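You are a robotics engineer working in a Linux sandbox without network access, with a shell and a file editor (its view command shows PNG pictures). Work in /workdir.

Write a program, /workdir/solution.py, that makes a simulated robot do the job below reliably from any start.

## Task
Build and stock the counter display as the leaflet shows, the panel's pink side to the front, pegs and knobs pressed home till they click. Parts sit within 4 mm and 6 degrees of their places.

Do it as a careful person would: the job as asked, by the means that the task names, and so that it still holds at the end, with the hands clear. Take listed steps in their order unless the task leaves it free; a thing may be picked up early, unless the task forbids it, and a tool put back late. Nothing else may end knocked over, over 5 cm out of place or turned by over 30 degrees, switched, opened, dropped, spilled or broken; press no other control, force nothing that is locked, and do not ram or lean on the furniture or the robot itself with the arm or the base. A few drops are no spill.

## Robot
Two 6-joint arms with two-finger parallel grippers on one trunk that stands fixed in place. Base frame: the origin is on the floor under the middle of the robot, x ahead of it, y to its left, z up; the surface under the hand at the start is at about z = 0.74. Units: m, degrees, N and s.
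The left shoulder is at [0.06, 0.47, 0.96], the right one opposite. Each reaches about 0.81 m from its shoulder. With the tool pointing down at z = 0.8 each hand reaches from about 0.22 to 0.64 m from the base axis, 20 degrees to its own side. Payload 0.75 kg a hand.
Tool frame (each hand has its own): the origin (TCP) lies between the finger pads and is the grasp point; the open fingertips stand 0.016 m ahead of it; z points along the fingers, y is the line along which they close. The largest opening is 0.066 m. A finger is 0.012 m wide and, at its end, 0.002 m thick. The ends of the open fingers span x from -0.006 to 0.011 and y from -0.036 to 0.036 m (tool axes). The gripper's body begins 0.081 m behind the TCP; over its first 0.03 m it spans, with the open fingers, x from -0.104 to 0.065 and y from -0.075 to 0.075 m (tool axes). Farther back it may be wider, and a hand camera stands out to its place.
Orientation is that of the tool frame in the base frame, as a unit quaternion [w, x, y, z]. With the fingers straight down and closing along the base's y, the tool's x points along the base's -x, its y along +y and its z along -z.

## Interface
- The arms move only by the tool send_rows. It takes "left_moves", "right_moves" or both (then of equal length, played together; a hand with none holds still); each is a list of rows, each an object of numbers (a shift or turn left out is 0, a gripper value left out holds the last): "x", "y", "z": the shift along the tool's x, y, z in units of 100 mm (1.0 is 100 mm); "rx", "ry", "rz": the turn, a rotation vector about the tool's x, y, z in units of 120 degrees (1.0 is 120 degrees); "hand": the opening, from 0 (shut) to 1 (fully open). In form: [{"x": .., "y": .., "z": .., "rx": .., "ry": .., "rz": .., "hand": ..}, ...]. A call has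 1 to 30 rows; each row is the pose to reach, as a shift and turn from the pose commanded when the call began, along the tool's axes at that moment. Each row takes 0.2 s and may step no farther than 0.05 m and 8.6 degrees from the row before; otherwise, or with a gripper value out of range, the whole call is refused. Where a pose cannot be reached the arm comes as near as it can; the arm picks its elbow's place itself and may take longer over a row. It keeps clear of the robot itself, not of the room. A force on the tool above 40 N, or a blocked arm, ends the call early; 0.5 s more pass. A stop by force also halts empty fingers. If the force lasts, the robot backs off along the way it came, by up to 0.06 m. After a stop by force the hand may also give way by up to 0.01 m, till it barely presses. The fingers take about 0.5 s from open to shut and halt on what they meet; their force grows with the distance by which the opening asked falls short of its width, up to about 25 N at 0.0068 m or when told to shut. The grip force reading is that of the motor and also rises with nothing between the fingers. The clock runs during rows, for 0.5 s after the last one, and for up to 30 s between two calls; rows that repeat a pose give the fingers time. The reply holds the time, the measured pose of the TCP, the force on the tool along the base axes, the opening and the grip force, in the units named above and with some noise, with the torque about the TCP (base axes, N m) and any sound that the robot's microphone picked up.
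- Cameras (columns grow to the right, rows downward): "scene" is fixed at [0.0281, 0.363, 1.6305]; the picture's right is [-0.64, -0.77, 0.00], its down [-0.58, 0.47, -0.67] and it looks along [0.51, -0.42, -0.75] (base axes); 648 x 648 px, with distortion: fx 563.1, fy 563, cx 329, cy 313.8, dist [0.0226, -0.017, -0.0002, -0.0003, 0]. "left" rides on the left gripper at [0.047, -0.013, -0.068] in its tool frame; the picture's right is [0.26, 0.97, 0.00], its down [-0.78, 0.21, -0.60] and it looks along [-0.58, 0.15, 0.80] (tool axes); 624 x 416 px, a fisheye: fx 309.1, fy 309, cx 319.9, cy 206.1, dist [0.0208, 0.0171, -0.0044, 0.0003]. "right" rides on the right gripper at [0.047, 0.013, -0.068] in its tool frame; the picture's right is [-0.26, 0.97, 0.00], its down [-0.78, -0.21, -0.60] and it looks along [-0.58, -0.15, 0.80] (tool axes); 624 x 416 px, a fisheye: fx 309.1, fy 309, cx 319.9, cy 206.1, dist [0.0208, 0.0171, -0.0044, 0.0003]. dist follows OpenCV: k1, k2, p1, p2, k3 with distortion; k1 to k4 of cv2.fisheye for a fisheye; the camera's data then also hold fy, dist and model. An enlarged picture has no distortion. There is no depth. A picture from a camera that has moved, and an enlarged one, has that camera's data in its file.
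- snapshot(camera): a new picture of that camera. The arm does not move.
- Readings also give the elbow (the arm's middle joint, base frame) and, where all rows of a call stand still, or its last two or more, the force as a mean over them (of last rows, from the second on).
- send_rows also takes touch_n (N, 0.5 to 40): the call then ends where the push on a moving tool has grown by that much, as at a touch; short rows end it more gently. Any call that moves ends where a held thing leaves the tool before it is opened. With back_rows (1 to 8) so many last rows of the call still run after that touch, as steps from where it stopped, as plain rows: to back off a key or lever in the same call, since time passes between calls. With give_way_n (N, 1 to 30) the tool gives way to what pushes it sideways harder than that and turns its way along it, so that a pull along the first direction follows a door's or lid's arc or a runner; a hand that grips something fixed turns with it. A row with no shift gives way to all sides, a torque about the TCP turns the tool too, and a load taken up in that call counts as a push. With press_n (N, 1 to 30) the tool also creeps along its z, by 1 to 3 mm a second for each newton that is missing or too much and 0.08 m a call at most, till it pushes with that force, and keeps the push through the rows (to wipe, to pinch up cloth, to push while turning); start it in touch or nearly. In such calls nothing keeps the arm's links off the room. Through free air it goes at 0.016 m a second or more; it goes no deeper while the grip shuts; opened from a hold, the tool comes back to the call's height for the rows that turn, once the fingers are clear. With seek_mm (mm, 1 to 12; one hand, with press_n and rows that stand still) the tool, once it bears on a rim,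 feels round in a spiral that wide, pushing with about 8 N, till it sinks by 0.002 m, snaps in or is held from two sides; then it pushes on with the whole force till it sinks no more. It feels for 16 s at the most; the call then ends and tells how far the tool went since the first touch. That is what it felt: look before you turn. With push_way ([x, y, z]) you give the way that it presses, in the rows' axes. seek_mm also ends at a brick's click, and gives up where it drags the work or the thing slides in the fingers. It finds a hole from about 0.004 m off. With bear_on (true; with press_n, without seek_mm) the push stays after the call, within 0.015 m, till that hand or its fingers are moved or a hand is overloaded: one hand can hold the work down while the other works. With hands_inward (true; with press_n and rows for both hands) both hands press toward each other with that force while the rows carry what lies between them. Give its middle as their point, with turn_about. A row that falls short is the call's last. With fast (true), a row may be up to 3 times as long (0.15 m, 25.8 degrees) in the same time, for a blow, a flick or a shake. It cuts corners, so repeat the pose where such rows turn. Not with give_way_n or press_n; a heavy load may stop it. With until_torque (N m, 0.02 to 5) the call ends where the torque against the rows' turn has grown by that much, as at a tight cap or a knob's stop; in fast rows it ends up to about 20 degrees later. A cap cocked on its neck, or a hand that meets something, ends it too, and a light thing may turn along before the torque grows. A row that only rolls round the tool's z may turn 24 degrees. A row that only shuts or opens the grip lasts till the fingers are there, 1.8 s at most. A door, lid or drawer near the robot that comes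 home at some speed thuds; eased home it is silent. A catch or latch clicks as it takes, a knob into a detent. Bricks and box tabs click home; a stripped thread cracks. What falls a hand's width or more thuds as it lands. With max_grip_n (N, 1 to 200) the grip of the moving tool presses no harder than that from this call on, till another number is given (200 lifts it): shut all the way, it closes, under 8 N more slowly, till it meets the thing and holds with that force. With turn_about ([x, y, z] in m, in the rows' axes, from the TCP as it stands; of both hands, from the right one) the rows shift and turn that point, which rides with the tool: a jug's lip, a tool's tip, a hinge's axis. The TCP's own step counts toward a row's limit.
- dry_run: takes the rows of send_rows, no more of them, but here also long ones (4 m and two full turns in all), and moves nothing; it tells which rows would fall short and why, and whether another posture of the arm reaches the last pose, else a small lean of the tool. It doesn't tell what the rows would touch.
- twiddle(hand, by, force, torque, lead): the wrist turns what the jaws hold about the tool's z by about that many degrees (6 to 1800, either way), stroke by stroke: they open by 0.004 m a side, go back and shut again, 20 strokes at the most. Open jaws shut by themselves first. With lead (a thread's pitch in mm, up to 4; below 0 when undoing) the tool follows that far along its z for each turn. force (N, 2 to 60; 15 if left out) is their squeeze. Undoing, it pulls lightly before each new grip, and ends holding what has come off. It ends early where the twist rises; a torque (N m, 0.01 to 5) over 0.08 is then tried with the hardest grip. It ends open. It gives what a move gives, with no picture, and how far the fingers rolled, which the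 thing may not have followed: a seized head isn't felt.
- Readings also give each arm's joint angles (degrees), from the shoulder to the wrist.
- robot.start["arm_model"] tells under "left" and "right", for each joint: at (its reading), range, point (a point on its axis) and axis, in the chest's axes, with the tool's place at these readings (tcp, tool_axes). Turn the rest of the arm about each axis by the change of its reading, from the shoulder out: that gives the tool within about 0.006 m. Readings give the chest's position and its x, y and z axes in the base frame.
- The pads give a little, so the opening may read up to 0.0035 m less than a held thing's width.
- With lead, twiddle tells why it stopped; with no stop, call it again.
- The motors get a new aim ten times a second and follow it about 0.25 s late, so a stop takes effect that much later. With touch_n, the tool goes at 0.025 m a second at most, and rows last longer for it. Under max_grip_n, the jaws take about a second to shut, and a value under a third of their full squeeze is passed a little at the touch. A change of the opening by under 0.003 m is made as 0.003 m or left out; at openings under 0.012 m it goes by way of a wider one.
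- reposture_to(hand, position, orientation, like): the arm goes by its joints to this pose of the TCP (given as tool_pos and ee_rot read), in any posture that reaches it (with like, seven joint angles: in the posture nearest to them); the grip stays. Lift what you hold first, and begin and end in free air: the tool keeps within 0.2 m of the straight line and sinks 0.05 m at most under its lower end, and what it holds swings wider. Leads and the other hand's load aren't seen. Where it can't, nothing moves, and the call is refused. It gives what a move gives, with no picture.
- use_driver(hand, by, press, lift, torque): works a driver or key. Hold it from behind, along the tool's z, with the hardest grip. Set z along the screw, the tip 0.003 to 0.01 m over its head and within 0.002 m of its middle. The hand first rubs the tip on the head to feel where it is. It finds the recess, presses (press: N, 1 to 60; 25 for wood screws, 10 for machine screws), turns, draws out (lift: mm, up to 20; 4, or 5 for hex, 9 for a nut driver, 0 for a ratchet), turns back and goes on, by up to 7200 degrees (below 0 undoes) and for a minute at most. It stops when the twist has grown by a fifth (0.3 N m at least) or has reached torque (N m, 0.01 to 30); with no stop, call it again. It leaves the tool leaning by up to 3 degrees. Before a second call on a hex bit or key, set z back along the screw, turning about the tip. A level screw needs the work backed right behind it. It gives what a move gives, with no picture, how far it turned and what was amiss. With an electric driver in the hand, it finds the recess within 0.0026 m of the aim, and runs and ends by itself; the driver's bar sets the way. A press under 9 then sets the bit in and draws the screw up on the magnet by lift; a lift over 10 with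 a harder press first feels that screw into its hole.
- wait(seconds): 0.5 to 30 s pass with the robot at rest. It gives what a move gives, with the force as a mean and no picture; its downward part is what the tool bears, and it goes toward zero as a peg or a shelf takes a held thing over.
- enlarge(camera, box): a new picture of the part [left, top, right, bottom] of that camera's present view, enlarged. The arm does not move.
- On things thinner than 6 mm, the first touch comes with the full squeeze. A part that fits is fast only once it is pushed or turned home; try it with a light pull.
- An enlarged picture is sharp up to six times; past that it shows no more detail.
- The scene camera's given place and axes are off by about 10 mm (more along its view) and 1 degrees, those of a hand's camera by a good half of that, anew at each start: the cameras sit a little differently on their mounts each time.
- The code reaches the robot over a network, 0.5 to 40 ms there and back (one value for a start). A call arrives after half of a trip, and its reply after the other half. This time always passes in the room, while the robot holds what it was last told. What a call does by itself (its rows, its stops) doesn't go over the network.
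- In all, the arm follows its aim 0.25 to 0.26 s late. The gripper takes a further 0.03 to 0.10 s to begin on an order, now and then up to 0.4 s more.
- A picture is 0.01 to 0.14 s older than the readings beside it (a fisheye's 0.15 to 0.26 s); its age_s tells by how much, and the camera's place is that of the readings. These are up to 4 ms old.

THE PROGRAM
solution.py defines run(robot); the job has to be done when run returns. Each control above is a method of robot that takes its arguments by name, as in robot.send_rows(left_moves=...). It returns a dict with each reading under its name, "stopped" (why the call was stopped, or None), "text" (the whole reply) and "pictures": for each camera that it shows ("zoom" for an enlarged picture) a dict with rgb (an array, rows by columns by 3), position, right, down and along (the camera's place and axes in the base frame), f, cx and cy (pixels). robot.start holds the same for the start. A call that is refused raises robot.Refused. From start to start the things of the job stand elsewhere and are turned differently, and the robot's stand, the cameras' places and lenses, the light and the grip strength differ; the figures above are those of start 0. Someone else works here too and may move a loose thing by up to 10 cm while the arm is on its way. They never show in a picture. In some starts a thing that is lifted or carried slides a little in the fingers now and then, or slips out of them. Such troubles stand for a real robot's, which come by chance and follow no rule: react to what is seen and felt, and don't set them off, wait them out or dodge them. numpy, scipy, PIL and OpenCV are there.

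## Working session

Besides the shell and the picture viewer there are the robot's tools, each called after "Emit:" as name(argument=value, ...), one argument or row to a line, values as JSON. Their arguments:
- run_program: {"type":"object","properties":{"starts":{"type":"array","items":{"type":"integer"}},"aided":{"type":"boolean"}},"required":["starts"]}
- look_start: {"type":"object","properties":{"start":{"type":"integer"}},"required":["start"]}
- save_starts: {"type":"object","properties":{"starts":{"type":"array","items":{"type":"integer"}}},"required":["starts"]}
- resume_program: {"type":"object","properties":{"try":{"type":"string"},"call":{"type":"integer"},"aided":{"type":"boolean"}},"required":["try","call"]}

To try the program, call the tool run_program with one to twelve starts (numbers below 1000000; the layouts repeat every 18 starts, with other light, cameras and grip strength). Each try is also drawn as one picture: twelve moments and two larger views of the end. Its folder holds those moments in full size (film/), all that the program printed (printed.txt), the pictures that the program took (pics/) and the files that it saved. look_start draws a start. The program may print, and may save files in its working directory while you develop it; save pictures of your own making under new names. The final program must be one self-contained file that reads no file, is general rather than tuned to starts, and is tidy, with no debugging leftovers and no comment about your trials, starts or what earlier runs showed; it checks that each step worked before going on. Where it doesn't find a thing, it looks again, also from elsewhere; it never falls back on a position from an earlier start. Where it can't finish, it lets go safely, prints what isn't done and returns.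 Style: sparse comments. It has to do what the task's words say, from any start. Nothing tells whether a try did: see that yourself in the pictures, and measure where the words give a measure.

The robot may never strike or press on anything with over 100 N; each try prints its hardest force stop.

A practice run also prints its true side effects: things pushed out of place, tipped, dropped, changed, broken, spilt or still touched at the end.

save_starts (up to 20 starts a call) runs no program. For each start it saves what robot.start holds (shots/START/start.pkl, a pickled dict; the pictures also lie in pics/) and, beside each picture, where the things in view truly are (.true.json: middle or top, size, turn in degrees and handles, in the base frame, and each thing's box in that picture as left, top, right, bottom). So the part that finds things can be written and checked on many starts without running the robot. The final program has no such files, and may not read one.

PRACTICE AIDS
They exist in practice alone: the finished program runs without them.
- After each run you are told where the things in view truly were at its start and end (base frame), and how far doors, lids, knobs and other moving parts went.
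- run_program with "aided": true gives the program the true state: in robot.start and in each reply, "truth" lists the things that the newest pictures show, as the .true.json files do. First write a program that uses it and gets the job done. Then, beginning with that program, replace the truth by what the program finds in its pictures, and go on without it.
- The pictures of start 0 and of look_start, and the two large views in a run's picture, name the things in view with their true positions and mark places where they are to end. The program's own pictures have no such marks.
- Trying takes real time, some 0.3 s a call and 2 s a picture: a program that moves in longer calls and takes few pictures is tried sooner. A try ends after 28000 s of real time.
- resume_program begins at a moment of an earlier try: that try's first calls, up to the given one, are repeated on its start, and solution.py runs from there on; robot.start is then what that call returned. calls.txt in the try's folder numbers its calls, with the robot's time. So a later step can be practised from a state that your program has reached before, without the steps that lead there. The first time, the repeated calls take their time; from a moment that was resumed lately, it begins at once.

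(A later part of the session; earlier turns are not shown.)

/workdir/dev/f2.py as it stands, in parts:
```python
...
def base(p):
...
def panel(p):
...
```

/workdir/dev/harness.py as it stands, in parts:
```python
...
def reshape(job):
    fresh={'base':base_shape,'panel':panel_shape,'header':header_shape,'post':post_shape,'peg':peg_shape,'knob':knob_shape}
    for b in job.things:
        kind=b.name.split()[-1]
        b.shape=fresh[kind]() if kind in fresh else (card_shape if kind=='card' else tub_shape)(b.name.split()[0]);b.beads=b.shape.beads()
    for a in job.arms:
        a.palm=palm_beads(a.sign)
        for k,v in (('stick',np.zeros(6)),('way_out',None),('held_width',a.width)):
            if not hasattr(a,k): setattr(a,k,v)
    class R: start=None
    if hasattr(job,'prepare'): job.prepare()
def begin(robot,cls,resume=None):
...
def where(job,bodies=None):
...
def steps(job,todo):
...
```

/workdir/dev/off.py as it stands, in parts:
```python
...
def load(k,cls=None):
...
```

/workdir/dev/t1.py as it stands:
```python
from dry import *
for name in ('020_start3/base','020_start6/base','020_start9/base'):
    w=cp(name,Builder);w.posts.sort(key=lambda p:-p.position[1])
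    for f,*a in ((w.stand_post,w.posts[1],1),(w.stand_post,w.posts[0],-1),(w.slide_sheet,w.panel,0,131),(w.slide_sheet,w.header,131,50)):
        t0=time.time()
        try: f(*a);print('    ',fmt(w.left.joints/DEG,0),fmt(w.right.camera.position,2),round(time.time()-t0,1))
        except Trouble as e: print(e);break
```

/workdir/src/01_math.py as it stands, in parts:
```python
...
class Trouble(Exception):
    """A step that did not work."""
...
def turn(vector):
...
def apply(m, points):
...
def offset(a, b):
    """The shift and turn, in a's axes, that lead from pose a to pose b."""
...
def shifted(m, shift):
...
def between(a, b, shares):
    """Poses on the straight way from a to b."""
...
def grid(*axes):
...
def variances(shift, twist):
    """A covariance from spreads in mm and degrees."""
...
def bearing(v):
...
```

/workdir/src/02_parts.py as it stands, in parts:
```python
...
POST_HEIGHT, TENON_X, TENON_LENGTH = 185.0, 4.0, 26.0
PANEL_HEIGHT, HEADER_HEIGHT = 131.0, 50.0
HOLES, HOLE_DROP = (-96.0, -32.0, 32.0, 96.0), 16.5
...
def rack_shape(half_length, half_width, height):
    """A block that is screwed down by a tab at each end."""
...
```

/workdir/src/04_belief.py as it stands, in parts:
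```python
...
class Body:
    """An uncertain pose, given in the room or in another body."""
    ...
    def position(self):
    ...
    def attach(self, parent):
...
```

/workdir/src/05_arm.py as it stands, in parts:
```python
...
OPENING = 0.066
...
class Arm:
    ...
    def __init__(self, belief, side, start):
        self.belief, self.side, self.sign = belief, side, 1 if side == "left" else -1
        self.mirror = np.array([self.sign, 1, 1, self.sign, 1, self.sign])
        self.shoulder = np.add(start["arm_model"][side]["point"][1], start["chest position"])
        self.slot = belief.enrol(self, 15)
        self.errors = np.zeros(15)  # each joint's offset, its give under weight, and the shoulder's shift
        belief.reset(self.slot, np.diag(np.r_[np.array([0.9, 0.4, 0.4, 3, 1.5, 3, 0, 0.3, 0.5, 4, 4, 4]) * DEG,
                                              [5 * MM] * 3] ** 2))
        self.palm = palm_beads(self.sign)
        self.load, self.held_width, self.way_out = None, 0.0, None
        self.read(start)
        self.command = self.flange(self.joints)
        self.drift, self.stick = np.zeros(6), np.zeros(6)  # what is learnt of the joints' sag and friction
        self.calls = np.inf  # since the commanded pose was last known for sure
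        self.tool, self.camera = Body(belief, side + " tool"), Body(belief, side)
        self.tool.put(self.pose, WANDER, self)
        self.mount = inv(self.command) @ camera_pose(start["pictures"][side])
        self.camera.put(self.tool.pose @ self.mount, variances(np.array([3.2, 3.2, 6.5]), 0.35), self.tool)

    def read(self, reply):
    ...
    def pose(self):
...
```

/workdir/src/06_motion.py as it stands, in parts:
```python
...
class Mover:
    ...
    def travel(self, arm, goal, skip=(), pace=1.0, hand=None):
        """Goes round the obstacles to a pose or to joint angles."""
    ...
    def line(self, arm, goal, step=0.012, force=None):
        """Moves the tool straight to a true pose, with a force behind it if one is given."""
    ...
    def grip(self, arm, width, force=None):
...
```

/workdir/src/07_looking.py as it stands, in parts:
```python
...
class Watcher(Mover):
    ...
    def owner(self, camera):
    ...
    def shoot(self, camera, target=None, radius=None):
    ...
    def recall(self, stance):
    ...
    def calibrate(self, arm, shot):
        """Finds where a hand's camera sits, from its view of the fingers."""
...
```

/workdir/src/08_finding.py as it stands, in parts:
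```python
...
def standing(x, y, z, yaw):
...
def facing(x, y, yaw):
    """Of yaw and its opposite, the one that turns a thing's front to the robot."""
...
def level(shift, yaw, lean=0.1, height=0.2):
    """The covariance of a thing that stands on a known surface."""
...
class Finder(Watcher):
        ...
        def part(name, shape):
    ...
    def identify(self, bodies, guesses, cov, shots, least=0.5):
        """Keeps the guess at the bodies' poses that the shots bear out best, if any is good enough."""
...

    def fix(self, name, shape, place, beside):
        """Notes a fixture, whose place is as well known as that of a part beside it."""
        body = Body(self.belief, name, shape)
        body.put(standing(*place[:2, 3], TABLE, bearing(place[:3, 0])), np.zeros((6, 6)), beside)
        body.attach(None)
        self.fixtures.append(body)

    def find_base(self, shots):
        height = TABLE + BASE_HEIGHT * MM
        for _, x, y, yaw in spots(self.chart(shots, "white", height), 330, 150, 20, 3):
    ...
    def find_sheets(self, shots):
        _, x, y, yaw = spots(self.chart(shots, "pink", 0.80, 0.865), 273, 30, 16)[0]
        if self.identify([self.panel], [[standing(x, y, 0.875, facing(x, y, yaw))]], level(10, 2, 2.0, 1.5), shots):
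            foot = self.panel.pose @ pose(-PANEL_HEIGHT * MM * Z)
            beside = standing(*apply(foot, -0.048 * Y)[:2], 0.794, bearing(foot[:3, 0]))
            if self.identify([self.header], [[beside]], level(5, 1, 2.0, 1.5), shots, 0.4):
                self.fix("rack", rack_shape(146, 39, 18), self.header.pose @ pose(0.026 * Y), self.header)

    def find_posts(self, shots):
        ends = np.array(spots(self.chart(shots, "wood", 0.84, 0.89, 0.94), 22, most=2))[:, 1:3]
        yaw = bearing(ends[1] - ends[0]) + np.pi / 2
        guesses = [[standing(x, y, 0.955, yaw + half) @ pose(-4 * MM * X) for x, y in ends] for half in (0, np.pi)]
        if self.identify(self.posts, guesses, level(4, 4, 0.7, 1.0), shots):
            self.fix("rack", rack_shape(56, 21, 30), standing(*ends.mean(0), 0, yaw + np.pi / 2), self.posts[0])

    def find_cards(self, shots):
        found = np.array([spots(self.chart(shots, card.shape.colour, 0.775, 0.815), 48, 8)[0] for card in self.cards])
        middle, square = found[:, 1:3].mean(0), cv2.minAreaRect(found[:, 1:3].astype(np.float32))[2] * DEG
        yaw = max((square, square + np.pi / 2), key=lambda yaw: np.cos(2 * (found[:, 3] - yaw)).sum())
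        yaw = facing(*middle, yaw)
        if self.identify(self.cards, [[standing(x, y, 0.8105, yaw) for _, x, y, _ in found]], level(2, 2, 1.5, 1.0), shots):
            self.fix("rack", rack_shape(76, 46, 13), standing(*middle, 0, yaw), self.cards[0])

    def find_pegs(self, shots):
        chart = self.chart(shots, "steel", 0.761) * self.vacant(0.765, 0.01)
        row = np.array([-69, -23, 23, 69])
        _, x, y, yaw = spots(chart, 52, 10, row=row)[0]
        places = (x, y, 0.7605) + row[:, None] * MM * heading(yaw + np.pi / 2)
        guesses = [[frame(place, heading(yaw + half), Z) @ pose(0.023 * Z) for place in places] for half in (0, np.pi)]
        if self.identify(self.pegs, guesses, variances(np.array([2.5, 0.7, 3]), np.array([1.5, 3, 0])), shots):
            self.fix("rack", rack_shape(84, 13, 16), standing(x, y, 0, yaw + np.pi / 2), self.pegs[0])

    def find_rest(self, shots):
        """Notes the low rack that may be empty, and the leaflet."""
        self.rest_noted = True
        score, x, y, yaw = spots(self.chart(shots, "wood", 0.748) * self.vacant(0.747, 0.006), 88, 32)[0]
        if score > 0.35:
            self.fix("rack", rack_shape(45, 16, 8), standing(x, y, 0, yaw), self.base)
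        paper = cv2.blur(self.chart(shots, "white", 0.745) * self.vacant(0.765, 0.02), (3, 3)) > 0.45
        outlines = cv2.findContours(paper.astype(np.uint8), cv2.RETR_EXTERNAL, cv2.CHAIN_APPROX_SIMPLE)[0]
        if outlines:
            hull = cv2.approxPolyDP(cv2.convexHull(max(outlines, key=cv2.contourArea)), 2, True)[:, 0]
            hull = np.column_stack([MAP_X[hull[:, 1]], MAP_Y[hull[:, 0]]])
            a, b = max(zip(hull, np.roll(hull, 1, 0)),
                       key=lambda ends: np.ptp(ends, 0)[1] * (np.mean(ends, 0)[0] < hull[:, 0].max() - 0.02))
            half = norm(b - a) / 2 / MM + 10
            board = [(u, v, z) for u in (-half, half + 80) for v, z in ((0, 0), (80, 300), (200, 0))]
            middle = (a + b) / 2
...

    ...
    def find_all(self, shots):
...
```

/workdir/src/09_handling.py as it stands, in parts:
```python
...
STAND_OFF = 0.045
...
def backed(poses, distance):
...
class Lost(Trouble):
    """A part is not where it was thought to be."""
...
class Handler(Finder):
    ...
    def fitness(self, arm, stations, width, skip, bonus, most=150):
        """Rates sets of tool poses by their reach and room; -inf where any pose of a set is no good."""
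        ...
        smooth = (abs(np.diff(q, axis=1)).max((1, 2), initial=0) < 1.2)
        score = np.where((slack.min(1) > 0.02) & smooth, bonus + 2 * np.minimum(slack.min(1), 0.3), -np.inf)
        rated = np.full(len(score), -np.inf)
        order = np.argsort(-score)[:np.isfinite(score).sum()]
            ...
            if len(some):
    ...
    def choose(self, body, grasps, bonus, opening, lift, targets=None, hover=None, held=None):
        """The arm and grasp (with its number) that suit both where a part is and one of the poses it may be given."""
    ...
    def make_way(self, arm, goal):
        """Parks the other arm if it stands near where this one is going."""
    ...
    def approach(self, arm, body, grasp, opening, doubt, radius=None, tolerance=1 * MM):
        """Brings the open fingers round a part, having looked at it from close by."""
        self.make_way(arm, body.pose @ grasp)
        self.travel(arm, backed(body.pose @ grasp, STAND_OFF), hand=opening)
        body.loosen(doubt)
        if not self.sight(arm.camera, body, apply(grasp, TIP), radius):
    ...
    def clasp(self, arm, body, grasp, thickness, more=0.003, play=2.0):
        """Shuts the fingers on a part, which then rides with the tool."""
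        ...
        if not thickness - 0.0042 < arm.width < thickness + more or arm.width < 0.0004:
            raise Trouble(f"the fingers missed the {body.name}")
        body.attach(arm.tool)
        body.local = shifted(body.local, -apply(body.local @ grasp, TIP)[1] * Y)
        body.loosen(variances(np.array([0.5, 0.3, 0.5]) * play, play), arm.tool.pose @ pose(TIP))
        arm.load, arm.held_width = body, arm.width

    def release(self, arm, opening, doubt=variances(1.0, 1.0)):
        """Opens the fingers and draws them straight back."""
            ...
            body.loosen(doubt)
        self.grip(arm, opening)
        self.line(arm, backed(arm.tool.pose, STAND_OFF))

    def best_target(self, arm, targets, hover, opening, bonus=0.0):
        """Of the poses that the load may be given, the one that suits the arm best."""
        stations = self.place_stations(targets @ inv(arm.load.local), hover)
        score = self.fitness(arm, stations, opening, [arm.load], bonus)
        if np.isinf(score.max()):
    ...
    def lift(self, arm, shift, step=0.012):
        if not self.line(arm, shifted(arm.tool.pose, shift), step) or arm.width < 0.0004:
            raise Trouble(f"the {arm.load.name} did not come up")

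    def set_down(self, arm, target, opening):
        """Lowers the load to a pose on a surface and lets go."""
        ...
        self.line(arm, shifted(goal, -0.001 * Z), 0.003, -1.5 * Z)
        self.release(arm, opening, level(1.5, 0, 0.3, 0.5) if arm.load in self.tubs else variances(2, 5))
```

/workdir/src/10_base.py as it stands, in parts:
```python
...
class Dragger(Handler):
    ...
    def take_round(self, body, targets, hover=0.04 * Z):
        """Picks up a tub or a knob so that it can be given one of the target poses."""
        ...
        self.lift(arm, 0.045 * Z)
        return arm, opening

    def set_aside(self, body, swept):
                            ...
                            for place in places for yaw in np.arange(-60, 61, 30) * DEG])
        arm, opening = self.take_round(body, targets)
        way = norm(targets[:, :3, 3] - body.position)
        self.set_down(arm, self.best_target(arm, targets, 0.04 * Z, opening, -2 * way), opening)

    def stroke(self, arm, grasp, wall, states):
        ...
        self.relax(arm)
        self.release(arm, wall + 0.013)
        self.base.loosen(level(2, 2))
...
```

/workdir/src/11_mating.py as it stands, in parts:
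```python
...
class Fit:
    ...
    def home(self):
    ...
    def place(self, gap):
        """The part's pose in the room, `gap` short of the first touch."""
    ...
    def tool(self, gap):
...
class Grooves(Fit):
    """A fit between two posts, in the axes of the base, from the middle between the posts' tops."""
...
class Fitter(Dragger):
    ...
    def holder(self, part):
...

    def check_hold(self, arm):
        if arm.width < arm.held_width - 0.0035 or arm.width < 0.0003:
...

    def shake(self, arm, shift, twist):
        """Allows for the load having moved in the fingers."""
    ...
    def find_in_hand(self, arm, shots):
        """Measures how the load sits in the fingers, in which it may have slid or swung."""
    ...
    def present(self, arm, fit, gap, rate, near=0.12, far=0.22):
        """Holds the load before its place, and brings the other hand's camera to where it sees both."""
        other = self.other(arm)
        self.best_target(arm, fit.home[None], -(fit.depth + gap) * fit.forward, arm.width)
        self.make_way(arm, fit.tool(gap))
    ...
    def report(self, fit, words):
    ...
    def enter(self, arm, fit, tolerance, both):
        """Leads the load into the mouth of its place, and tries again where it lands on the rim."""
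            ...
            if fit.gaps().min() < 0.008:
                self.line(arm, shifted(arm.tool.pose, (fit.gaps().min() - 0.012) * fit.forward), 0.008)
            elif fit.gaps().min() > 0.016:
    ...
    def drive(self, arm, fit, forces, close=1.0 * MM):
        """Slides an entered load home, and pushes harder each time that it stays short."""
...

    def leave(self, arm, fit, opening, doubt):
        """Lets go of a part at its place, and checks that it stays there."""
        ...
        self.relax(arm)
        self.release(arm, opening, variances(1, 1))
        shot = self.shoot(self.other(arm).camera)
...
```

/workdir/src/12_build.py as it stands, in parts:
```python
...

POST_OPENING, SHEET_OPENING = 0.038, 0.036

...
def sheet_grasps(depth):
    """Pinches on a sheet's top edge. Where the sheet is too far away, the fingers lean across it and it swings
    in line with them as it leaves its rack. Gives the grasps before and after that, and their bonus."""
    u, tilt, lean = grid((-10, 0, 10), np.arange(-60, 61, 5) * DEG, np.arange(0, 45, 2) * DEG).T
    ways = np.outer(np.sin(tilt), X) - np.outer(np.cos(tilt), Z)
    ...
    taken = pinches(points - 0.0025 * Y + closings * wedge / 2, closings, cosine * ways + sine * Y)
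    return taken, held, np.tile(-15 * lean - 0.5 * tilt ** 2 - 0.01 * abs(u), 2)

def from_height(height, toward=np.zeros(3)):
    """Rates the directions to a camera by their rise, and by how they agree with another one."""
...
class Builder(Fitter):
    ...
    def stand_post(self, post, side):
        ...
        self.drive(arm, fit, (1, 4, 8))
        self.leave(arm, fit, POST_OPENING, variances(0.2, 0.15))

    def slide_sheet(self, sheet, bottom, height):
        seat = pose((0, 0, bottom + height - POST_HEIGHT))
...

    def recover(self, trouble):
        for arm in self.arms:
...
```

View /workdir/v/a.png

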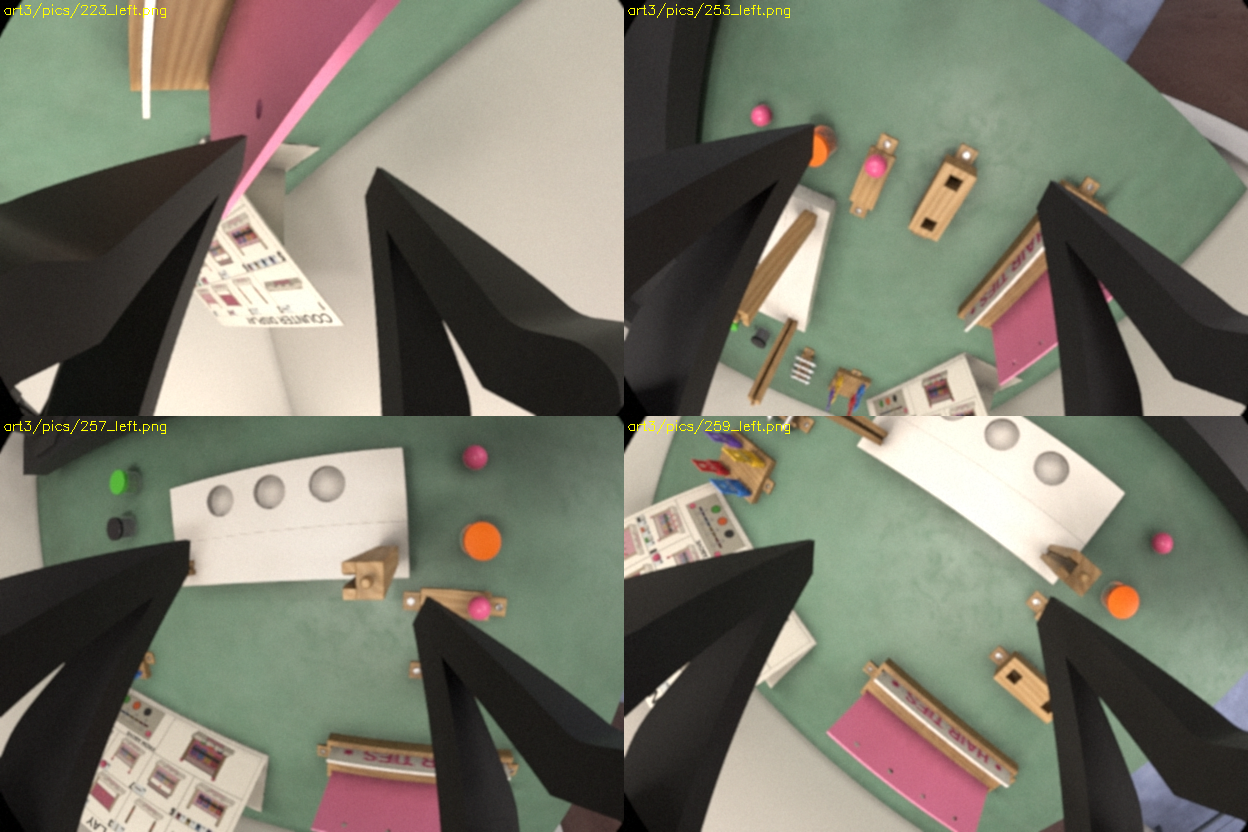

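```bash
cd /workdir && python3 - <<'E'
def sub(p,*pairs):
    s=open(p).read()
    for a,b in pairs:
        assert a in s,(p,a)
        s=s.replace(a,b)
    open(p,'w').write(s)
sub('src/02_parts.py',("PANEL_HEIGHT, HEADER_HEIGHT = 131.0","PANEL_HEIGHT, HEADER_HEIGHT = 132.0"))
sub('src/08_finding.py',
('''    def fix(self, name, shape, place, beside):
        """Notes a fixture, whose place is as well known as that of a part beside it."""
        body = Body(self.belief, name, shape)
        body.put(standing(*place[:2, 3], TABLE, bearing(place[:3, 0])), np.zeros((6, 6)), beside)
        body.attach(None)
        self.fixtures.append(body)
''','''    def fix(self, name, shape, place, beside):
        """Notes a fixture, whose place is as well known as that of a part beside it."""
        body = next((body for body in self.fixtures if body.name == name), None)
        if not body:
            body = Body(self.belief, name, shape)
            self.fixtures.append(body)
        body.put(standing(*place[:2, 3], TABLE, bearing(place[:3, 0])), np.zeros((6, 6)), beside)
        body.attach(None)
'''),
('''        if self.identify([self.panel], [[standing(x, y, 0.875, facing(x, y, yaw))]], level(10, 2, 2.0, 1.5), shots):
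            foot = self.panel.pose @ pose(-PANEL_HEIGHT * MM * Z)
            beside = standing(*apply(foot, -0.048 * Y)[:2], 0.794, bearing(foot[:3, 0]))
            if self.identify([self.header], [[beside]], level(5, 1, 2.0, 1.5), shots, 0.4):
                self.fix("rack", rack_shape(146, 39, 18), self.header.pose @ pose(0.026 * Y), self.header)
''','''        guess, rack = standing(x, y, 0.876, facing(x, y, yaw)), rack_shape(146, 39, 18)
        self.fix("sheet rack", rack, guess @ pose(-0.015 * Y), None)
        if self.identify([self.panel], [[guess]], level(10, 2, 2.0, 1.5), shots):
            foot = self.panel.pose @ pose(-PANEL_HEIGHT * MM * Z)
            self.fix("sheet rack", rack, foot @ pose(-0.025 * Y), self.panel)
            beside = standing(*apply(foot, -0.05 * Y)[:2], 0.794, bearing(foot[:3, 0]))
            if self.identify([self.header], [[beside]], level(5, 1, 2.0, 1.5), shots, 0.4):
                self.fix("sheet rack", rack, self.header.pose @ pose(0.025 * Y), self.header)
'''),
('self.fix("rack", rack_shape(56','self.fix("post rack", rack_shape(56'),
('self.fix("rack", rack_shape(76','self.fix("card rack", rack_shape(76'),
('self.fix("rack", rack_shape(84','self.fix("peg rack", rack_shape(84'),
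('self.fix("rack", rack_shape(45','self.fix("knob rack", rack_shape(45'))
E
cat dev/d9.py | head -40; ls dev; ls runs/020_start3 runs/020_start3/pics | head -30; ls *.pkl runs/*/*.pkl | head -40
```

```text
from d8 import *
def synth(k,cls):
    """world 16 (for 16) or 1 with the loose things put where layout k has them"""
    w=world(16 if k==16 else 1,cls);T=truth(k)
    for t in T:
        if t['name']=='display base': w.base.local=standing(*t['centre'][:2],.774,t['yaw']*DEG)
    for b in w.tubs:
        for t in T:
            if 'tub' in t['name'] and b.name.split()[0] in t['name']: b.local=pose(np.add(t['centre'],[0,0,.021]))
    ks=[t for t in T if 'knob' in t['name']]
    for b,t in zip(w.knobs,ks): b.local=pose(t['centre'])
    w.fixtures[-1].local=w.fixtures[-1].local.copy();w.fixtures[-1].local[0,3]=.78
    return w
if __name__=='__main__':
  ims=[]
  for k in range(18):
    w=synth(k,Dragger);im,P=plan_view(w,330);T=truth(k)
    st=w.base_way(.4)
    print(k,np.round(w.base_state()/[1,1,DEG],2),[(t['centre'][:2],t['tilt']) for t in T if 'knob' in t['name']],st and [(a.side[0],np.round(apply(g,TIP)[:2]*1e3).tolist(),round(np.arccos(-g[2,2])/DEG),len(way)-1) for a,g,wd,way in st])
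    for i,(a,g,wd,way) in enumerate(st or []):
        col=[(255,0,0),(0,160,0),(0,0,255),(200,200,0)][i%4]
        for s in way[1::2]: cv2.polylines(im,[P(apply(base_pose(s),np.array([[-165,-75,0],[165,-75,0],[165,75,0],[-165,75,0]])*MM))],True,col,1)
        cv2.polylines(im,[P((base_pose(way)@g)[:,:3,3])],False,col,3)
    ims.append(im)
  mont(ims,'/workdir/v/a.png',4,1)
__pycache__
an0.py
an1.py
an2.py
an3.py
an4.py
c1.py
d1.py
d2.py
d3.py
d4.py
d5.py
d6.py
d7.py
d8.py
d9.py
dry.py
e1.py
f1.py
f2.py
f3.py
h1.py
h2.py
harness.py
k0.py
kn.py
lib.py
log.py
m0.py
m1.py
m2.py
m3.py
m4.py
off.py
p1.py
r1.py
r2.py
r3.py
r4.py
r5.py
s1.py
t1.py
t2.py
runs/020_start3:
base.pkl
calls.txt
film
film.png
log.txt
pics
printed.txt
solution.py
survey.pkl

runs/020_start3/pics:
000_left.json
000_left.png
000_right.json
000_right.png
000_scene.json
000_scene.png
006_left.json
006_left.png
008_left.json
008_left.png
011_left.json
011_left.png
013_left.json
013_left.png
016_left.json
016_left.png
020_right.json
020_right.png
runs/018_start11/survey.pkl
runs/018_start14/survey.pkl
runs/018_start6/survey.pkl
runs/019_start11/survey.pkl
runs/019_start14/survey.pkl
runs/019_start6/base.pkl
runs/019_start6/survey.pkl
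runs/020_start0/survey.pkl
runs/020_start3/base.pkl
runs/020_start3/survey.pkl
runs/020_start6/base.pkl
runs/020_start6/survey.pkl
runs/020_start9/base.pkl
runs/020_start9/survey.pkl
runs/021_start3/hover.pkl
runs/023_start3/post-1.pkl
runs/023_start3/post1.pkl
runs/030_start3/post1.pkl
runs/030_start3/post2.pklls: cannot access '*.pkl': No such file or directory
```

```bash
cd /workdir && cat dev/d8.py | head -30; cat dev/off.py | head -40; sed -n 1,40p dev/d7.py
```

```text
from d7 import *
def world(k,cls):
    w=pickle.load(open(f'/workdir/data/w_{k}.pkl','rb'));w.__class__=cls;w.rest_noted=True;return w
if __name__=='__main__':
  ims=[]
  for k in (0,1,4,6,9,11,14,16):
    w=world(k,Dragger);t0=time.time();im,P=plan_view(w,450)
    st=w.base_way(float(sys.argv[1]))
    if not st: print(k,'none');ims.append(im);continue
    print(k,round(time.time()-t0,1),[(a.side,np.round(apply(g,TIP)[:2]*1e3).tolist(),round(np.arccos(-g[2,2])/DEG),len(way)-1,round((way[-1,2]-way[0,2])/DEG)) for a,g,wd,way in st])
    for i,(a,g,wd,way) in enumerate(st):
        col=[(255,0,0),(0,160,0),(0,0,255),(200,200,0)][i%4]
        for s in way[1::2]: cv2.polylines(im,[P(apply(base_pose(s),np.array([[-165,-75,0],[165,-75,0],[165,75,0],[-165,75,0]])*MM))],True,col,1)
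        cv2.polylines(im,[P((base_pose(way)@g)[:,:3,3])],False,col,3)
    ims.append(im)
  mont(ims,'/workdir/v/a.png',3,1)
  import resource;print(resource.getrusage(resource.RUSAGE_SELF).ru_maxrss/1e3)
from lib import *
class R: pass
def truth(k):
    out={}
    for f in glob.glob(f'/workdir/shots/{k}/pics/*.true.json'):
        for t in json.load(open(f))['things']:
            c=t.get('middle',t.get('centre'));out[(t['name'],tuple(np.round(c,2)))]=t
    return list(out.values())
def load(k,cls=None):
    r=R();r.start,out=pickle.load(open(f'/workdir/data/sv_{k}.pkl','rb'));w=(cls or Watcher)(r)
    cams={'scene':w.scene,'left':w.left.camera,'right':w.right.camera}
    for n,c in cams.items(): w.balance(c,[p for m,p,_ in out if m==n])
    shots=[]
    for n,p,st in out[2:]:
        s=Shot(View(p,w.gains[n]),cams[n],w.arms);s.stance=st;shots.append(s)
    return w,shots
def show(ch,sc=1): return cv2.resize(cv2.cvtColor((255*np.clip(ch,0,1))[::-1,::-1].astype(np.uint8),cv2.COLOR_GRAY2BGR),None,fx=sc,fy=sc)
from d4 import *
def plan_view(w,sc=900):
    im=np.full((int(.8*sc),int(1.3*sc),3),255,np.uint8)
    P=lambda p:np.round(np.stack([(.55-p[...,1])*sc,(.95-p[...,0])*sc],-1)).astype(np.int32)
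    for sh,pl in w.obstacles():
        for so in sh.solids: cv2.polylines(im,[cv2.convexHull(P(apply(pl,so.corners)))],True,{'wood':(0,90,160),'pink':(180,0,255),'green':(0,200,0),'orange':(0,140,255)}.get(sh.colour,(0,0,0)),1)
    cv2.line(im,tuple(map(int,P(np.array([.185,.55])))),tuple(map(int,P(np.array([.185,-.7])))),(99,99,99))
    return im,P
if __name__=='__main__':
  ims=[]
  for k in (0,1,4,6,9,11,14,16):
    w,shots=load(k,Finder)
    for s in shots:
        w.recall(s.stance);w.calibrate(w.owner(s.camera),s)
    w.find_all(shots);im,P=plan_view(w,450);ims.append(im)
    w.robot=None;w.lenses=None;pickle.dump(w,open(f'/workdir/data/w_{k}.pkl','wb'))
  mont(ims,'/workdir/v/a.png',3,1)
```

```bash
cd /workdir && cat > dev/ed.py <<'E'
def sub(p,*pairs):
    p='/workdir/src/'+p if not p.startswith('/') else p
    s=open(p).read()
    for a,b in pairs:
        assert s.count(a)==1,(p,s.count(a),a)
        s=s.replace(a,b)
    open(p,'w').write(s)
def swap(p,start,end,new):
    p='/workdir/src/'+p;s=open(p).read()
    a=s.index(start);b=s.index(end,a+1) if end else len(s)
    open(p,'w').write(s[:a]+new+s[b:])
E
cd dev && python3 - <<'E'
from ed import *
sub('05_arm.py',("self.load, self.held_width, self.way_out = None, 0.0, None","self.load, self.held_width, self.opening, self.way_out = None, 0.0, OPENING, None"))
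sub('09_handling.py',
("""        score = np.where((slack.min(1) > 0.02) & smooth, bonus + 2 * np.minimum(slack.min(1), 0.3), -np.inf)
""","""        comfort = 2 * np.minimum(slack.min(1), 0.3) - 20 * np.maximum(42 * DEG - q[..., 2].min(1), 0)
        score = np.where((slack.min(1) > 0.02) & smooth, bonus + comfort, -np.inf)
"""),
("""        self.make_way(arm, body.pose @ grasp)
        self.travel(arm, backed(body.pose @ grasp, STAND_OFF), hand=opening)
""","""        arm.opening = opening
        self.make_way(arm, body.pose @ grasp)
        self.travel(arm, backed(body.pose @ grasp, STAND_OFF), hand=opening)
"""),
("""            raise Trouble(f"the fingers missed the {body.name}")
""","""            self.release(arm)
            raise Trouble(f"the fingers missed the {body.name}")
"""),
("arm.load, arm.held_width = body, arm.width\n","""arm.load, arm.held_width = body, min(arm.width, thickness)

    def check_hold(self, arm):
        if arm.width < arm.held_width - 0.0035 or arm.width < 0.0003:
            part, arm.load = arm.load, None
            part.attach(None)
            raise Lost(part)
"""),
("def release(self, arm, opening, doubt=variances(1.0, 1.0)):","def release(self, arm, doubt=variances(1.0, 1.0), opening=None):"),
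("        self.grip(arm, opening)\n","        self.grip(arm, opening or arm.opening)\n"),
("def best_target(self, arm, targets, hover, opening, bonus=0.0):","def best_target(self, arm, targets, hover, bonus=0.0):"),
("self.fitness(arm, stations, opening, [arm.load], bonus)","self.fitness(arm, stations, min(arm.opening, arm.width + 0.016), [arm.load], bonus)"),
("""        if not self.line(arm, shifted(arm.tool.pose, shift), step) or arm.width < 0.0004:
            raise Trouble(f"the {arm.load.name} did not come up")
""","""        start, name = arm.tool.pose, arm.load.name
        risen = self.line(arm, shifted(start, shift), step)
        self.check_hold(arm)
        if not risen:
            self.line(arm, start, step)
            self.release(arm)
            raise Trouble(f"the {name} did not come up")
"""),
("def set_down(self, arm, target, opening):","def set_down(self, arm, target):"),
("self.release(arm, opening, level(","self.release(arm, level("))
sub('10_base.py',
("        return arm, opening\n","        return arm\n"),
("arm, opening = self.take_round(body, targets)","arm = self.take_round(body, targets)"),
("0.04 * Z, opening, -2 * way), opening)","0.04 * Z, -2 * way))"),
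("self.release(arm, wall + 0.013)","self.release(arm)"))
swap('11_mating.py','    def check_hold','    def shake','')
sub('11_mating.py',("* fit.forward, arm.width)","* fit.forward)"),
("def leave(self, arm, fit, opening, doubt):","def leave(self, arm, fit, doubt, opening=None):"),
("self.release(arm, opening, variances(1, 1))","self.release(arm, opening=opening)"))
sub('12_build.py',("POST_OPENING, SHEET_OPENING = 0.038, 0.036","POST_OPENING = 0.038"),
("self.leave(arm, fit, POST_OPENING, variances(0.2, 0.15))","self.leave(arm, fit, variances(0.2, 0.15))"))
swap('12_build.py','    def slide_sheet','    def recover','''    def take_sheet(self, sheet, height, fit):
        """Pinches a sheet in its rack, within whose play the closing fingers tip it towards the robot."""
        foot = standing(*apply(sheet.pose, -height * MM * Z), bearing(sheet.pose[:3, 0]))
        tip = min(max(0.0, 0.14 - 9 / height), offset(foot, sheet.pose)[3] + 6 * DEG)
        tipped = foot @ turn(tip * X) @ pose(height * MM * Z)
        taken, held, bonus = sheet_grasps(16)
        opening, up = 0.03 + 0.25 * height * MM, 0.026 * tipped[:3, 2]
        arm, grasp, k = self.choose(sheet, inv(sheet.pose) @ tipped @ taken, bonus, opening, up,
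                                    fit.home[None], (fit.depth + 0.03) * Z, held)
        self.approach(arm, sheet, grasp, opening, level(2, 0.5, 0.3, 0.5))
        self.clasp(arm, sheet, grasp, 0.005, 0.025)
        self.lift(arm, up, 0.003)
        sheet.local = inv(held[k])
        if not self.find_in_hand(arm, [self.shoot(arm.camera)]):
            self.shake(arm, 3, 5)
        self.report(fit, "taken")
        return arm

    def slide_sheet(self, sheet, bottom, height):
        seat = pose((0, 0, bottom + height - POST_HEIGHT))
        fit = Grooves(sheet, [*self.posts, self.base], seat, -Z, POST_HEIGHT - bottom, 4.5, (-136, 0, -height), (136, 0, -height))
        arm = self.holder(sheet) or self.take_sheet(sheet, height, fit)
        self.present(arm, fit, 0.035, from_height(0.35, -self.base.pose[:3, 1]), 0.2, 0.3)
        self.enter(arm, fit, 1.0 * MM, False)
        self.drive(arm, fit, (1, 3, 6), 2 * MM)
        self.leave(arm, fit, variances(0.4, 0.2), 0.02)

''')
sub('/workdir/dev/harness.py',("('way_out',None),","('way_out',None),('opening',.04),"),
("    class R: start=None\n","""    for b,n in zip(job.fixtures,('sheet rack','post rack','card rack','peg rack','knob rack')):
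        if b.name=='rack': b.name=n
    if job.panel.parent is None and job.panel.position[0]>.7 and abs(job.panel.pose[0,2]-.035)>.03:
        h=job.header.pose;job.panel.put(standing(*apply(h,(0,.05,0))[:2],h[2,3]-.05,bearing(h[:3,0]))@turn(-2*DEG*X)@pose(.132*Z),level(1,.3,.5,.5),job.header);job.panel.attach(None)
"""))
sub('/workdir/dev/t1.py',("0,131)","0,132)"),("131,50","132,50"))
E
timeout 500 python3 t1.py 2>&1 | tail -30; cat > t3.py <<'E'
from d4 import *
for k in (0,1,4,6,9,11,14,16):
    w,shots=load(k,Finder)
    for s in shots:
        w.recall(s.stance);w.calibrate(w.owner(s.camera),s)
    w.find_all(shots)
    p=w.panel.pose;h=w.header.pose
    print(k,all(b.known for b in w.things),'lean',np.round([p[0,2]/DEG,h[0,2]/DEG],1),'foot-foot',np.round((apply(p,(0,0,-.132))-apply(h,(0,0,-.05)))*1e3,1))
    w.robot=None;w.lenses=None;pickle.dump(w,open(f'/workdir/data/w_{k}.pkl','wb'))
E
python3 t3.py
```

```text
GRASP post left [0.9 0.0 -110.0] z [-0.87 0.00 -0.50] x [-0.50 0.00 0.87] 0.75
     [50 46 73 80 31 79] [0.36 -0.30 0.90] 1.2
GRASP post left [3.9 7.0 -150.0] z [0.00 0.87 -0.50] x [0.00 -0.50 -0.87] 0.67
     [71 30 117 -85 56 140] [0.42 -0.04 0.90] 2.2
GRASP panel left [-2.3 -8.1 -13.0] z [0.50 0.57 -0.65] x [-0.82 0.06 -0.57] -10.28
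     [45 26 83 31 46 -60] [0.22 -0.06 1.05] 1.6
GRASP header left [-11.3 4.1 -14.6] z [0.61 0.30 -0.73] x [-0.76 -0.01 -0.64] -5.25
     [42 20 86 37 47 -64] [0.22 -0.06 1.04] 1.0
GRASP post left [0.9 0.0 -110.0] z [-0.87 0.00 -0.50] x [-0.50 0.00 0.87] 0.72
     [50 47 72 77 32 85] [0.34 -0.30 0.89] 1.4
GRASP post left [0.9 0.0 -30.0] z [-0.17 0.00 -0.98] x [-0.98 0.00 0.17] 0.71
     [49 33 57 -8 98 -36] [0.24 0.05 0.92] 1.4
GRASP panel left [-2.5 -8.0 -12.6] z [0.49 0.60 -0.64] x [-0.82 0.06 -0.57] -11.87
     [45 27 82 29 47 -56] [0.21 -0.05 1.05] 0.9
GRASP header left [-1.6 3.8 -14.3] z [0.61 0.34 -0.72] x [-0.76 -0.00 -0.65] -5.38
     [44 22 82 33 49 -58] [0.22 -0.09 1.06] 1.0
GRASP post left [0.9 0.0 -110.0] z [-0.87 0.00 -0.50] x [-0.50 0.00 0.87] 0.67
     [50 47 71 76 33 83] [0.39 -0.32 0.90] 1.8
GRASP post left [0.9 0.0 -30.0] z [-0.17 0.00 -0.98] x [-0.98 0.00 0.17] 0.78
     [50 33 56 -9 99 -39] [0.28 0.00 0.90] 1.1
GRASP panel left [-2.5 -8.0 -12.6] z [0.49 0.60 -0.64] x [-0.82 0.06 -0.57] -12.36
     [46 27 81 29 49 -58] [0.23 -0.08 1.05] 1.4
GRASP header left [-1.6 3.8 -14.3] z [0.61 0.34 -0.72] x [-0.76 -0.00 -0.65] -5.38
     [44 23 81 33 51 -61] [0.21 -0.06 1.03] 1.2
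0 True lean [-1.3 -1.7] foot-foot [52.5 -0.7 -1.6]
1 True lean [-1.6 -0.7] foot-foot [52.9  0.4 -0.8]
4 True lean [-1.4 -1.2] foot-foot [52.   1.1 -1.9]
6 True lean [-1.3 -1.3] foot-foot [52.2  0.4 -2. ]
9 True lean [-1.1 -1.3] foot-foot [51.8  1.3 -1.8]
11 True lean [-1.2 -2. ] foot-foot [51.7  0.  -1.6]
14 True lean [-1.5 -1.8] foot-foot [52.7  0.1 -1.4]
16 True lean [-0.4 -2.2] foot-foot [50.7 -0.1 -2.4]
```

```bash
cd /workdir/dev && python3 - <<'E'
from ed import *
swap('12_build.py','    def take_sheet','        self.approach(arm, sheet','''    def take_sheet(self, sheet, height, fit):
        """Pinches a sheet so that it stands free in the middle of its slot, and draws it straight up."""
        upright = standing(*apply(sheet.pose, -height * MM * Z), bearing(sheet.pose[:3, 0])) @ pose(height * MM * Z)
        taken, held, bonus = sheet_grasps(14)
        opening, up = 0.036, 0.03 * Z
        arm, grasp, k = self.choose(sheet, inv(sheet.pose) @ between(sheet.pose, upright, [0.5])[0] @ taken, bonus, opening, up,
                                    fit.home[None], (fit.depth + 0.03) * Z, held)
''')
sub('12_build.py',("grid((-10, 0, 10),","grid((-20, 0, 20),"),("0.01 * abs(u)","0.03 * abs(u)"))
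sub('08_finding.py',("apply(foot, -0.05 * Y)","apply(foot, -0.053 * Y)"),("foot @ pose(-0.025 * Y)","foot @ pose(-0.026 * Y)"),("header.pose @ pose(0.025 * Y)","header.pose @ pose(0.026 * Y)"))
sub('/workdir/dev/harness.py',("abs(job.panel.pose[0,2]-.035)>.03","abs(job.panel.pose[0,2]+.03)>.03"),("(0,.05,0)","(0,.053,0)"),("turn(-2*DEG*X)","turn(2*DEG*X)"))
E
timeout 500 python3 t1.py 2>&1 | grep -i "panel\|header"
cat > ../solution.py <<'E'
import sys; sys.path.insert(0,'/workdir/dev')
from harness import *
def run(robot):
    job=begin(robot,Builder,'030_start3/post2');w=job
    steps(job,[('panel',w.slide_sheet,w.panel,0,132)])
E
cat > /workdir/lg <<'E'
#!/bin/bash
# lg run [from] [n]
cat /workdir/runs/$1*/log.txt | sed 's/send_rows //; s/_moves//; s/stops so far: [0-9]*, the hardest at [0-9]* N//; s/(the readings are from after the stop); the commanded pose is now the measured one//; s/np.float32//g' | grep -v "snapshot\|enlarge" | cut -c1-230
E
chmod +x /workdir/lg
```

```text
GRASP panel left [16.5 6.6 -9.9] z [0.51 0.61 -0.61] x [-0.77 -0.01 -0.64] -10.6
GRASP header left [-1.2 3.4 -12.6] z [0.61 0.30 -0.73] x [-0.77 -0.01 -0.64] -4.82
GRASP panel left [16.1 5.6 -9.5] z [0.49 0.64 -0.59] x [-0.77 -0.01 -0.64] -12.07
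GRASP header left [-1.5 3.4 -12.4] z [0.61 0.34 -0.72] x [-0.76 -0.00 -0.64] -5.31
GRASP panel left [16.2 6.6 -9.6] z [0.49 0.63 -0.60] x [-0.77 -0.01 -0.64] -12.48
GRASP header left [-1.4 3.3 -12.4] z [0.61 0.34 -0.72] x [-0.77 -0.00 -0.64] -5.32
```

Emit:
resume_program(
  try="030_start3",
  call=180,
)

```text
start 3: the program ran to its end; ended at 450 s after 74 calls; force stops 0; side effects: none; picture: runs/031_start3/film.png
truly, at the start (base frame, m): display base middle [0.566, -0.106, 0.757], turned -87.0 degrees; grooved post middle [0.555, 0.28, 0.854], turned -180.0 degrees; grooved post middle [0.555, 0.21, 0.854], turned -180.0 degrees; pink peg panel middle [0.746, 0.2, 0.81], turned -90.0 degrees; header sign middle [0.695, 0.2, 0.769], turned -90.0 degrees; red hair tie card middle [0.625, -0.442, 0.784], turned -90.0 degrees; yellow hair tie card middle [0.565, -0.358, 0.784], turned -90.0 degrees; blue hair tie card middle [0.625, -0.358, 0.784], turned -90.0 degrees; purple hair tie card middle [0.565, -0.442, 0.784], turned -90.0 degrees; black elastics tub middle [0.41, -0.153, 0.761], turned 78.0 degrees; orange elastics tub middle [0.589, 0.129, 0.761], turned -105.0 degrees; green elastics tub middle [0.328, -0.154, 0.761], turned -139.0 degrees; pink post knob middle [0.46, 0.248, 0.76], turned -90.0 degrees; pink post knob middle [0.361, 0.002, 0.752], turned 44.0 degrees; display peg middle [0.466, -0.331, 0.761], turned -90.0 degrees; display peg middle [0.466, -0.377, 0.761], turned -90.0 degrees
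truly, at the end (base frame, m): display base middle [0.361, -0.009, 0.757], turned -87.0 degrees; grooved post middle [0.401, 0.135, 0.858], turned -87.0 degrees; grooved post middle [0.416, -0.149, 0.858], turned 93.0 degrees; pink peg panel middle [0.743, 0.198, 0.81], turned -90.0 degrees; header sign middle [0.695, 0.2, 0.769], turned -90.0 degrees; red hair tie card middle [0.625, -0.442, 0.784], turned -90.0 degrees; yellow hair tie card middle [0.565, -0.358, 0.784], turned -90.0 degrees; blue hair tie card middle [0.625, -0.358, 0.784], turned -90.0 degrees; purple hair tie card middle [0.565, -0.442, 0.784], turned -90.0 degrees; black elastics tub middle [0.34, -0.32, 0.761], turned 18.0 degrees; orange elastics tub middle [0.379, 0.241, 0.761], turned -105.0 degrees; green elastics tub middle [0.261, -0.301, 0.761], turned -169.0 degrees; pink post knob middle [0.46, 0.248, 0.76], turned -90.0 degrees; pink post knob middle [0.28, 0.238, 0.752], turned -16.0 degrees; display peg middle [0.466, -0.331, 0.761], turned -90.0 degrees; display peg middle [0.466, -0.377, 0.761], turned -90.0 degrees
FAILED panel lib.Trouble: the fingers missed the panel
```

```bash
cd /workdir && ./lg 031 | head -70
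```

```text
STEP panel t=310.0
GRASP panel left [16.5 6.6 -9.9] z [0.51 0.61 -0.61] x [-0.77 -0.01 -0.64] -10.73
#181 reposture_to {'hand': 'left'} [0.3536, 0.1274, 0.8444] F[0.4, -1.7, -3.0] w0.0379 g0.0
#182 {'left': 30} [0.3963, -0.0204, 1.1066] F[-11.8, 11.9, -4.9] w0.0349 g0.0
#183 {'left': 19} [0.7113, 0.2105, 0.9075] F[13.1, -3.9, -0.5] w0.0349 g0.0
   see 0184_000_l panel 0.92 218 [0.8 1.7 2.9][0.5 0.1 -0.6]
#185 {'left': 6} [0.7275, 0.1994, 0.8971] F[-21.6, 6.5, 2.2] w0.0349 g0.1
   see 0186_001_l panel 0.89 192 [-0.1 -0.4 -1.2][-0.0 0.1 0.1]
#187 {'left': 7} [0.7413, 0.1873, 0.8832] F[-25.0, 8.1, 2.4] w0.0349 g0.0
#188 {'left': 1} [0.7416, 0.1865, 0.8851] F[-15.55, 5.49, 4.17] w0.0135 g33.5
#189 {'left': 14} [0.7365, 0.1833, 0.8909] F[10.0, -2.7, -14.2] w0.0122 g33.3
   see 0190_002_l panel 0.15 23 [1.3 -0.9 -3.7][1.3 11.0 -0.2]
   see 0190_002_l panel 0.07 11 [0.6 0.8 -6.6][-0.1 3.0 -5.5]
   see 0190_002_l panel 0.02 3 [1.1 0.1 0.8][-1.6 10.6 -0.4]
   see 0190_002_l panel 0.10 18 [1.7 2.1 8.6][0.3 10.3 -2.5]
  > taken panel aside [345.5 206.5 -0.4 433.6 226.5 -0.4] gaps [-197.8 -176.7] sd [13.88 9.98 13.10] tilt [29.7 0.6 19.9]
#191 {'right': 30} [0.2711, -0.4483, 1.0676] F[10.0, 1.3, 5.7] w0.026 g0.1
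#192 {'right': 2} [0.271, -0.4483, 1.0675] F[0.1, -1.1, -0.2] w0.026 g0.0
#193 {'left': 24} [0.6948, 0.1265, 0.9712] F[4.6, -1.9, 1.8] w0.0 g25.3 stopped in row 4 (left hand): the held thing left the tool; the commanded pose is now the measured one
the left arm was stopped on its way
#194 reposture_to {'hand': 'left'} [0.6946, 0.1269, 0.9723] F[-12.4, 4.2, -3.7] w0.0 g25.0
#195 {'left': 18} [0.4055, -0.022, 1.1304] F[2.1, -2.6, 0.6] w0.0 g26.0
the panel is not where it was
#196 {'right': 6} [0.2712, -0.448, 1.0677] F[-2.1, -0.2, -3.0] w0.026 g0.0
#197 {'left': 11} [0.3625, 0.0257, 0.8948] F[0.4, -0.3, -2.1] w0.0658 g0.1
#199 {'left': 15} [0.3478, -0.0199, 0.9026] F[-2.4, 7.0, -3.3] w0.0658 g0.1
#201 {'left': 25} [0.5082, 0.0777, 0.9028] F[-9.8, 4.8, -3.7] w0.0658 g0.0
GRASP panel left [-3.9 2.2 -8.9] z [0.41 0.70 -0.58] x [-0.82 0.01 -0.58] -13.75
#203 {'left': 24} [0.6926, 0.1947, 0.8978] F[23.7, -8.8, -3.4] w0.0358 g0.0
#204 {'left': 13} [0.7246, 0.2201, 0.9106] F[-1.4, -0.9, -2.4] w0.0358 g0.1
   see 0205_003_l panel 0.93 184 [-1.6 -6.8 1.3][-3.9 0.3 -5.4]
#206 {'left': 6} [0.7374, 0.2157, 0.8993] F[-20.3, 5.3, 1.7] w0.0358 g0.0
#207 {'left': 2} [0.736, 0.2158, 0.8956] F[4.1, -0.2, 3.4] w0.0358 g0.1
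#208 {'left': 2} [0.7364, 0.2155, 0.8961] F[-24.1, 6.6, 1.8] w0.0358 g0.1
   see 0209_004_l panel 0.94 232 [-0.2 0.4 0.6][0.1 0.0 -0.3]
#210 {'left': 7} [0.7514, 0.2059, 0.8847] F[-28.9, 8.9, 1.8] w0.0358 g0.0
#211 {'left': 1} [0.7528, 0.2053, 0.8894] F[-13.31, 4.53, 2.77] w0.0 g25.4
#212 {'left': 1} [0.7587, 0.2117, 0.8985] F[7.28, 0.78, 6.92] w0.0347 g0.0
#213 {'left': 9} [0.7285, 0.2312, 0.9266] F[26.6, -7.3, -2.9] w0.036 g0.1
the fingers missed the panel
GRASP panel left [15.4 -1.4 -8.9] z [0.46 0.72 -0.52] x [-0.76 0.03 -0.64] -12.58
#214 {'left': 6} [0.7174, 0.2109, 0.9101] F[13.9, -3.5, -0.1] w0.036 g0.0
   see 0215_005_l panel 0.01 2 [0.3 -0.8 0.0][-0.1 -0.0 -0.1]
the panel is not where it was
#216 {'right': 6} [0.2714, -0.4479, 1.068] F[2.3, 0.6, 3.1] w0.026 g0.1
#217 {'left': 21} [0.6816, 0.2263, 0.8732] F[4.3, -1.1, -1.8] w0.066 g0.0
#219 {'left': 10} [0.6355, 0.1385, 0.9581] F[-0.3, 0.8, -0.4] w0.066 g0.0
#221 reposture_to {'hand': 'left'} [0.6355, 0.1385, 0.9582] F[-0.2, 0.5, -1.5] w0.066 g0.1
#222 {'left': 16} [0.724, 0.3345, 0.911] F[23.7, -0.4, 1.4] w0.066 g0.1
GRASP panel left [16.1 7.0 -10.2] z [0.52 0.57 -0.63] x [-0.76 -0.01 -0.65] -10.09
#224 {'left': 20} [0.7071, 0.2106, 0.9069] F[3.8, -1.2, -1.3] w0.036 g0.1
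   see 0225_006_l panel 0.53 122 [-0.9 0.9 1.7][0.2 0.1 0.3]
#226 {'left': 6} [0.7224, 0.1992, 0.8967] F[-22.1, 6.9, 2.2] w0.036 g0.1
#227 {'left': 2} [0.7215, 0.1976, 0.894] F[-16.1, 5.2, 3.6] w0.036 g0.1
#228 {'left': 2} [0.7222, 0.1989, 0.8932] F[-14.7, 4.6, 4.3] w0.036 g0.1
   see 0229_007_l panel 0.56 129 [-0.5 -0.1 0.4][0.2 0.0 0.2]
#230 {'left': 7} [0.7364, 0.1875, 0.883] F[-24.4, 8.3, 2.0] w0.036 g0.0
#231 {'left': 2} [0.7349, 0.1871, 0.8791] F[6.7, -1.9, 4.9] w0.036 g0.0
#232 {'left': 2} [0.7349, 0.1881, 0.8784] F[-0.2, -0.9, -7.7] w0.036 g0.1
#233 {'left': 2} [0.7362, 0.1872, 0.8827] F[17.1, -4.7, -5.9] w0.036 g0.1
#234 {'left': 2} [0.7359, 0.1868, 0.8812] F[10.2, -1.9, 3.4] w0.036 g0.1
#235 {'left': 1} [0.7355, 0.1865, 0.8806] F[10.29, -1.58, 3.83] w0.0158 g32.8
#236 {'left': 14} [0.7344, 0.1841, 0.915] F[3.7, -2.0, 0.4] w0.0 g26.2 stopped in row 14 (left hand): the held thing left the tool; the commanded pose is now the measured one
the panel is not where it was
#237 {'right': 6} [0.2713, -0.4475, 1.0681] F[-0.9, -1.1, -2.3] w0.026 g0.1
#238 reposture_to {'hand': 'left'} [0.7341, 0.1841, 0.9145] F[4.5, 0.5, -1.8] w0.0 g26.1
#239 {'left': 14} [0.6502, 0.2088, 0.8744] F[7.0, -4.0, -0.7] w0.0655 g0.1
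#241 {'left': 22} [0.6732, 0.1794, 0.8866] F[-22.8, 15.7, 0.5] w0.0655 g0.0
#242 {'left': 16} [0.6798, 0.1636, 0.8889] F[21.1, -14.7, 0.2] w0.0655 g0.1
#244 {'left': 14} [0.715, 0.2909, 0.8647] F[-15.3, -0.6, 0.0] w0.0655 g0.1
```

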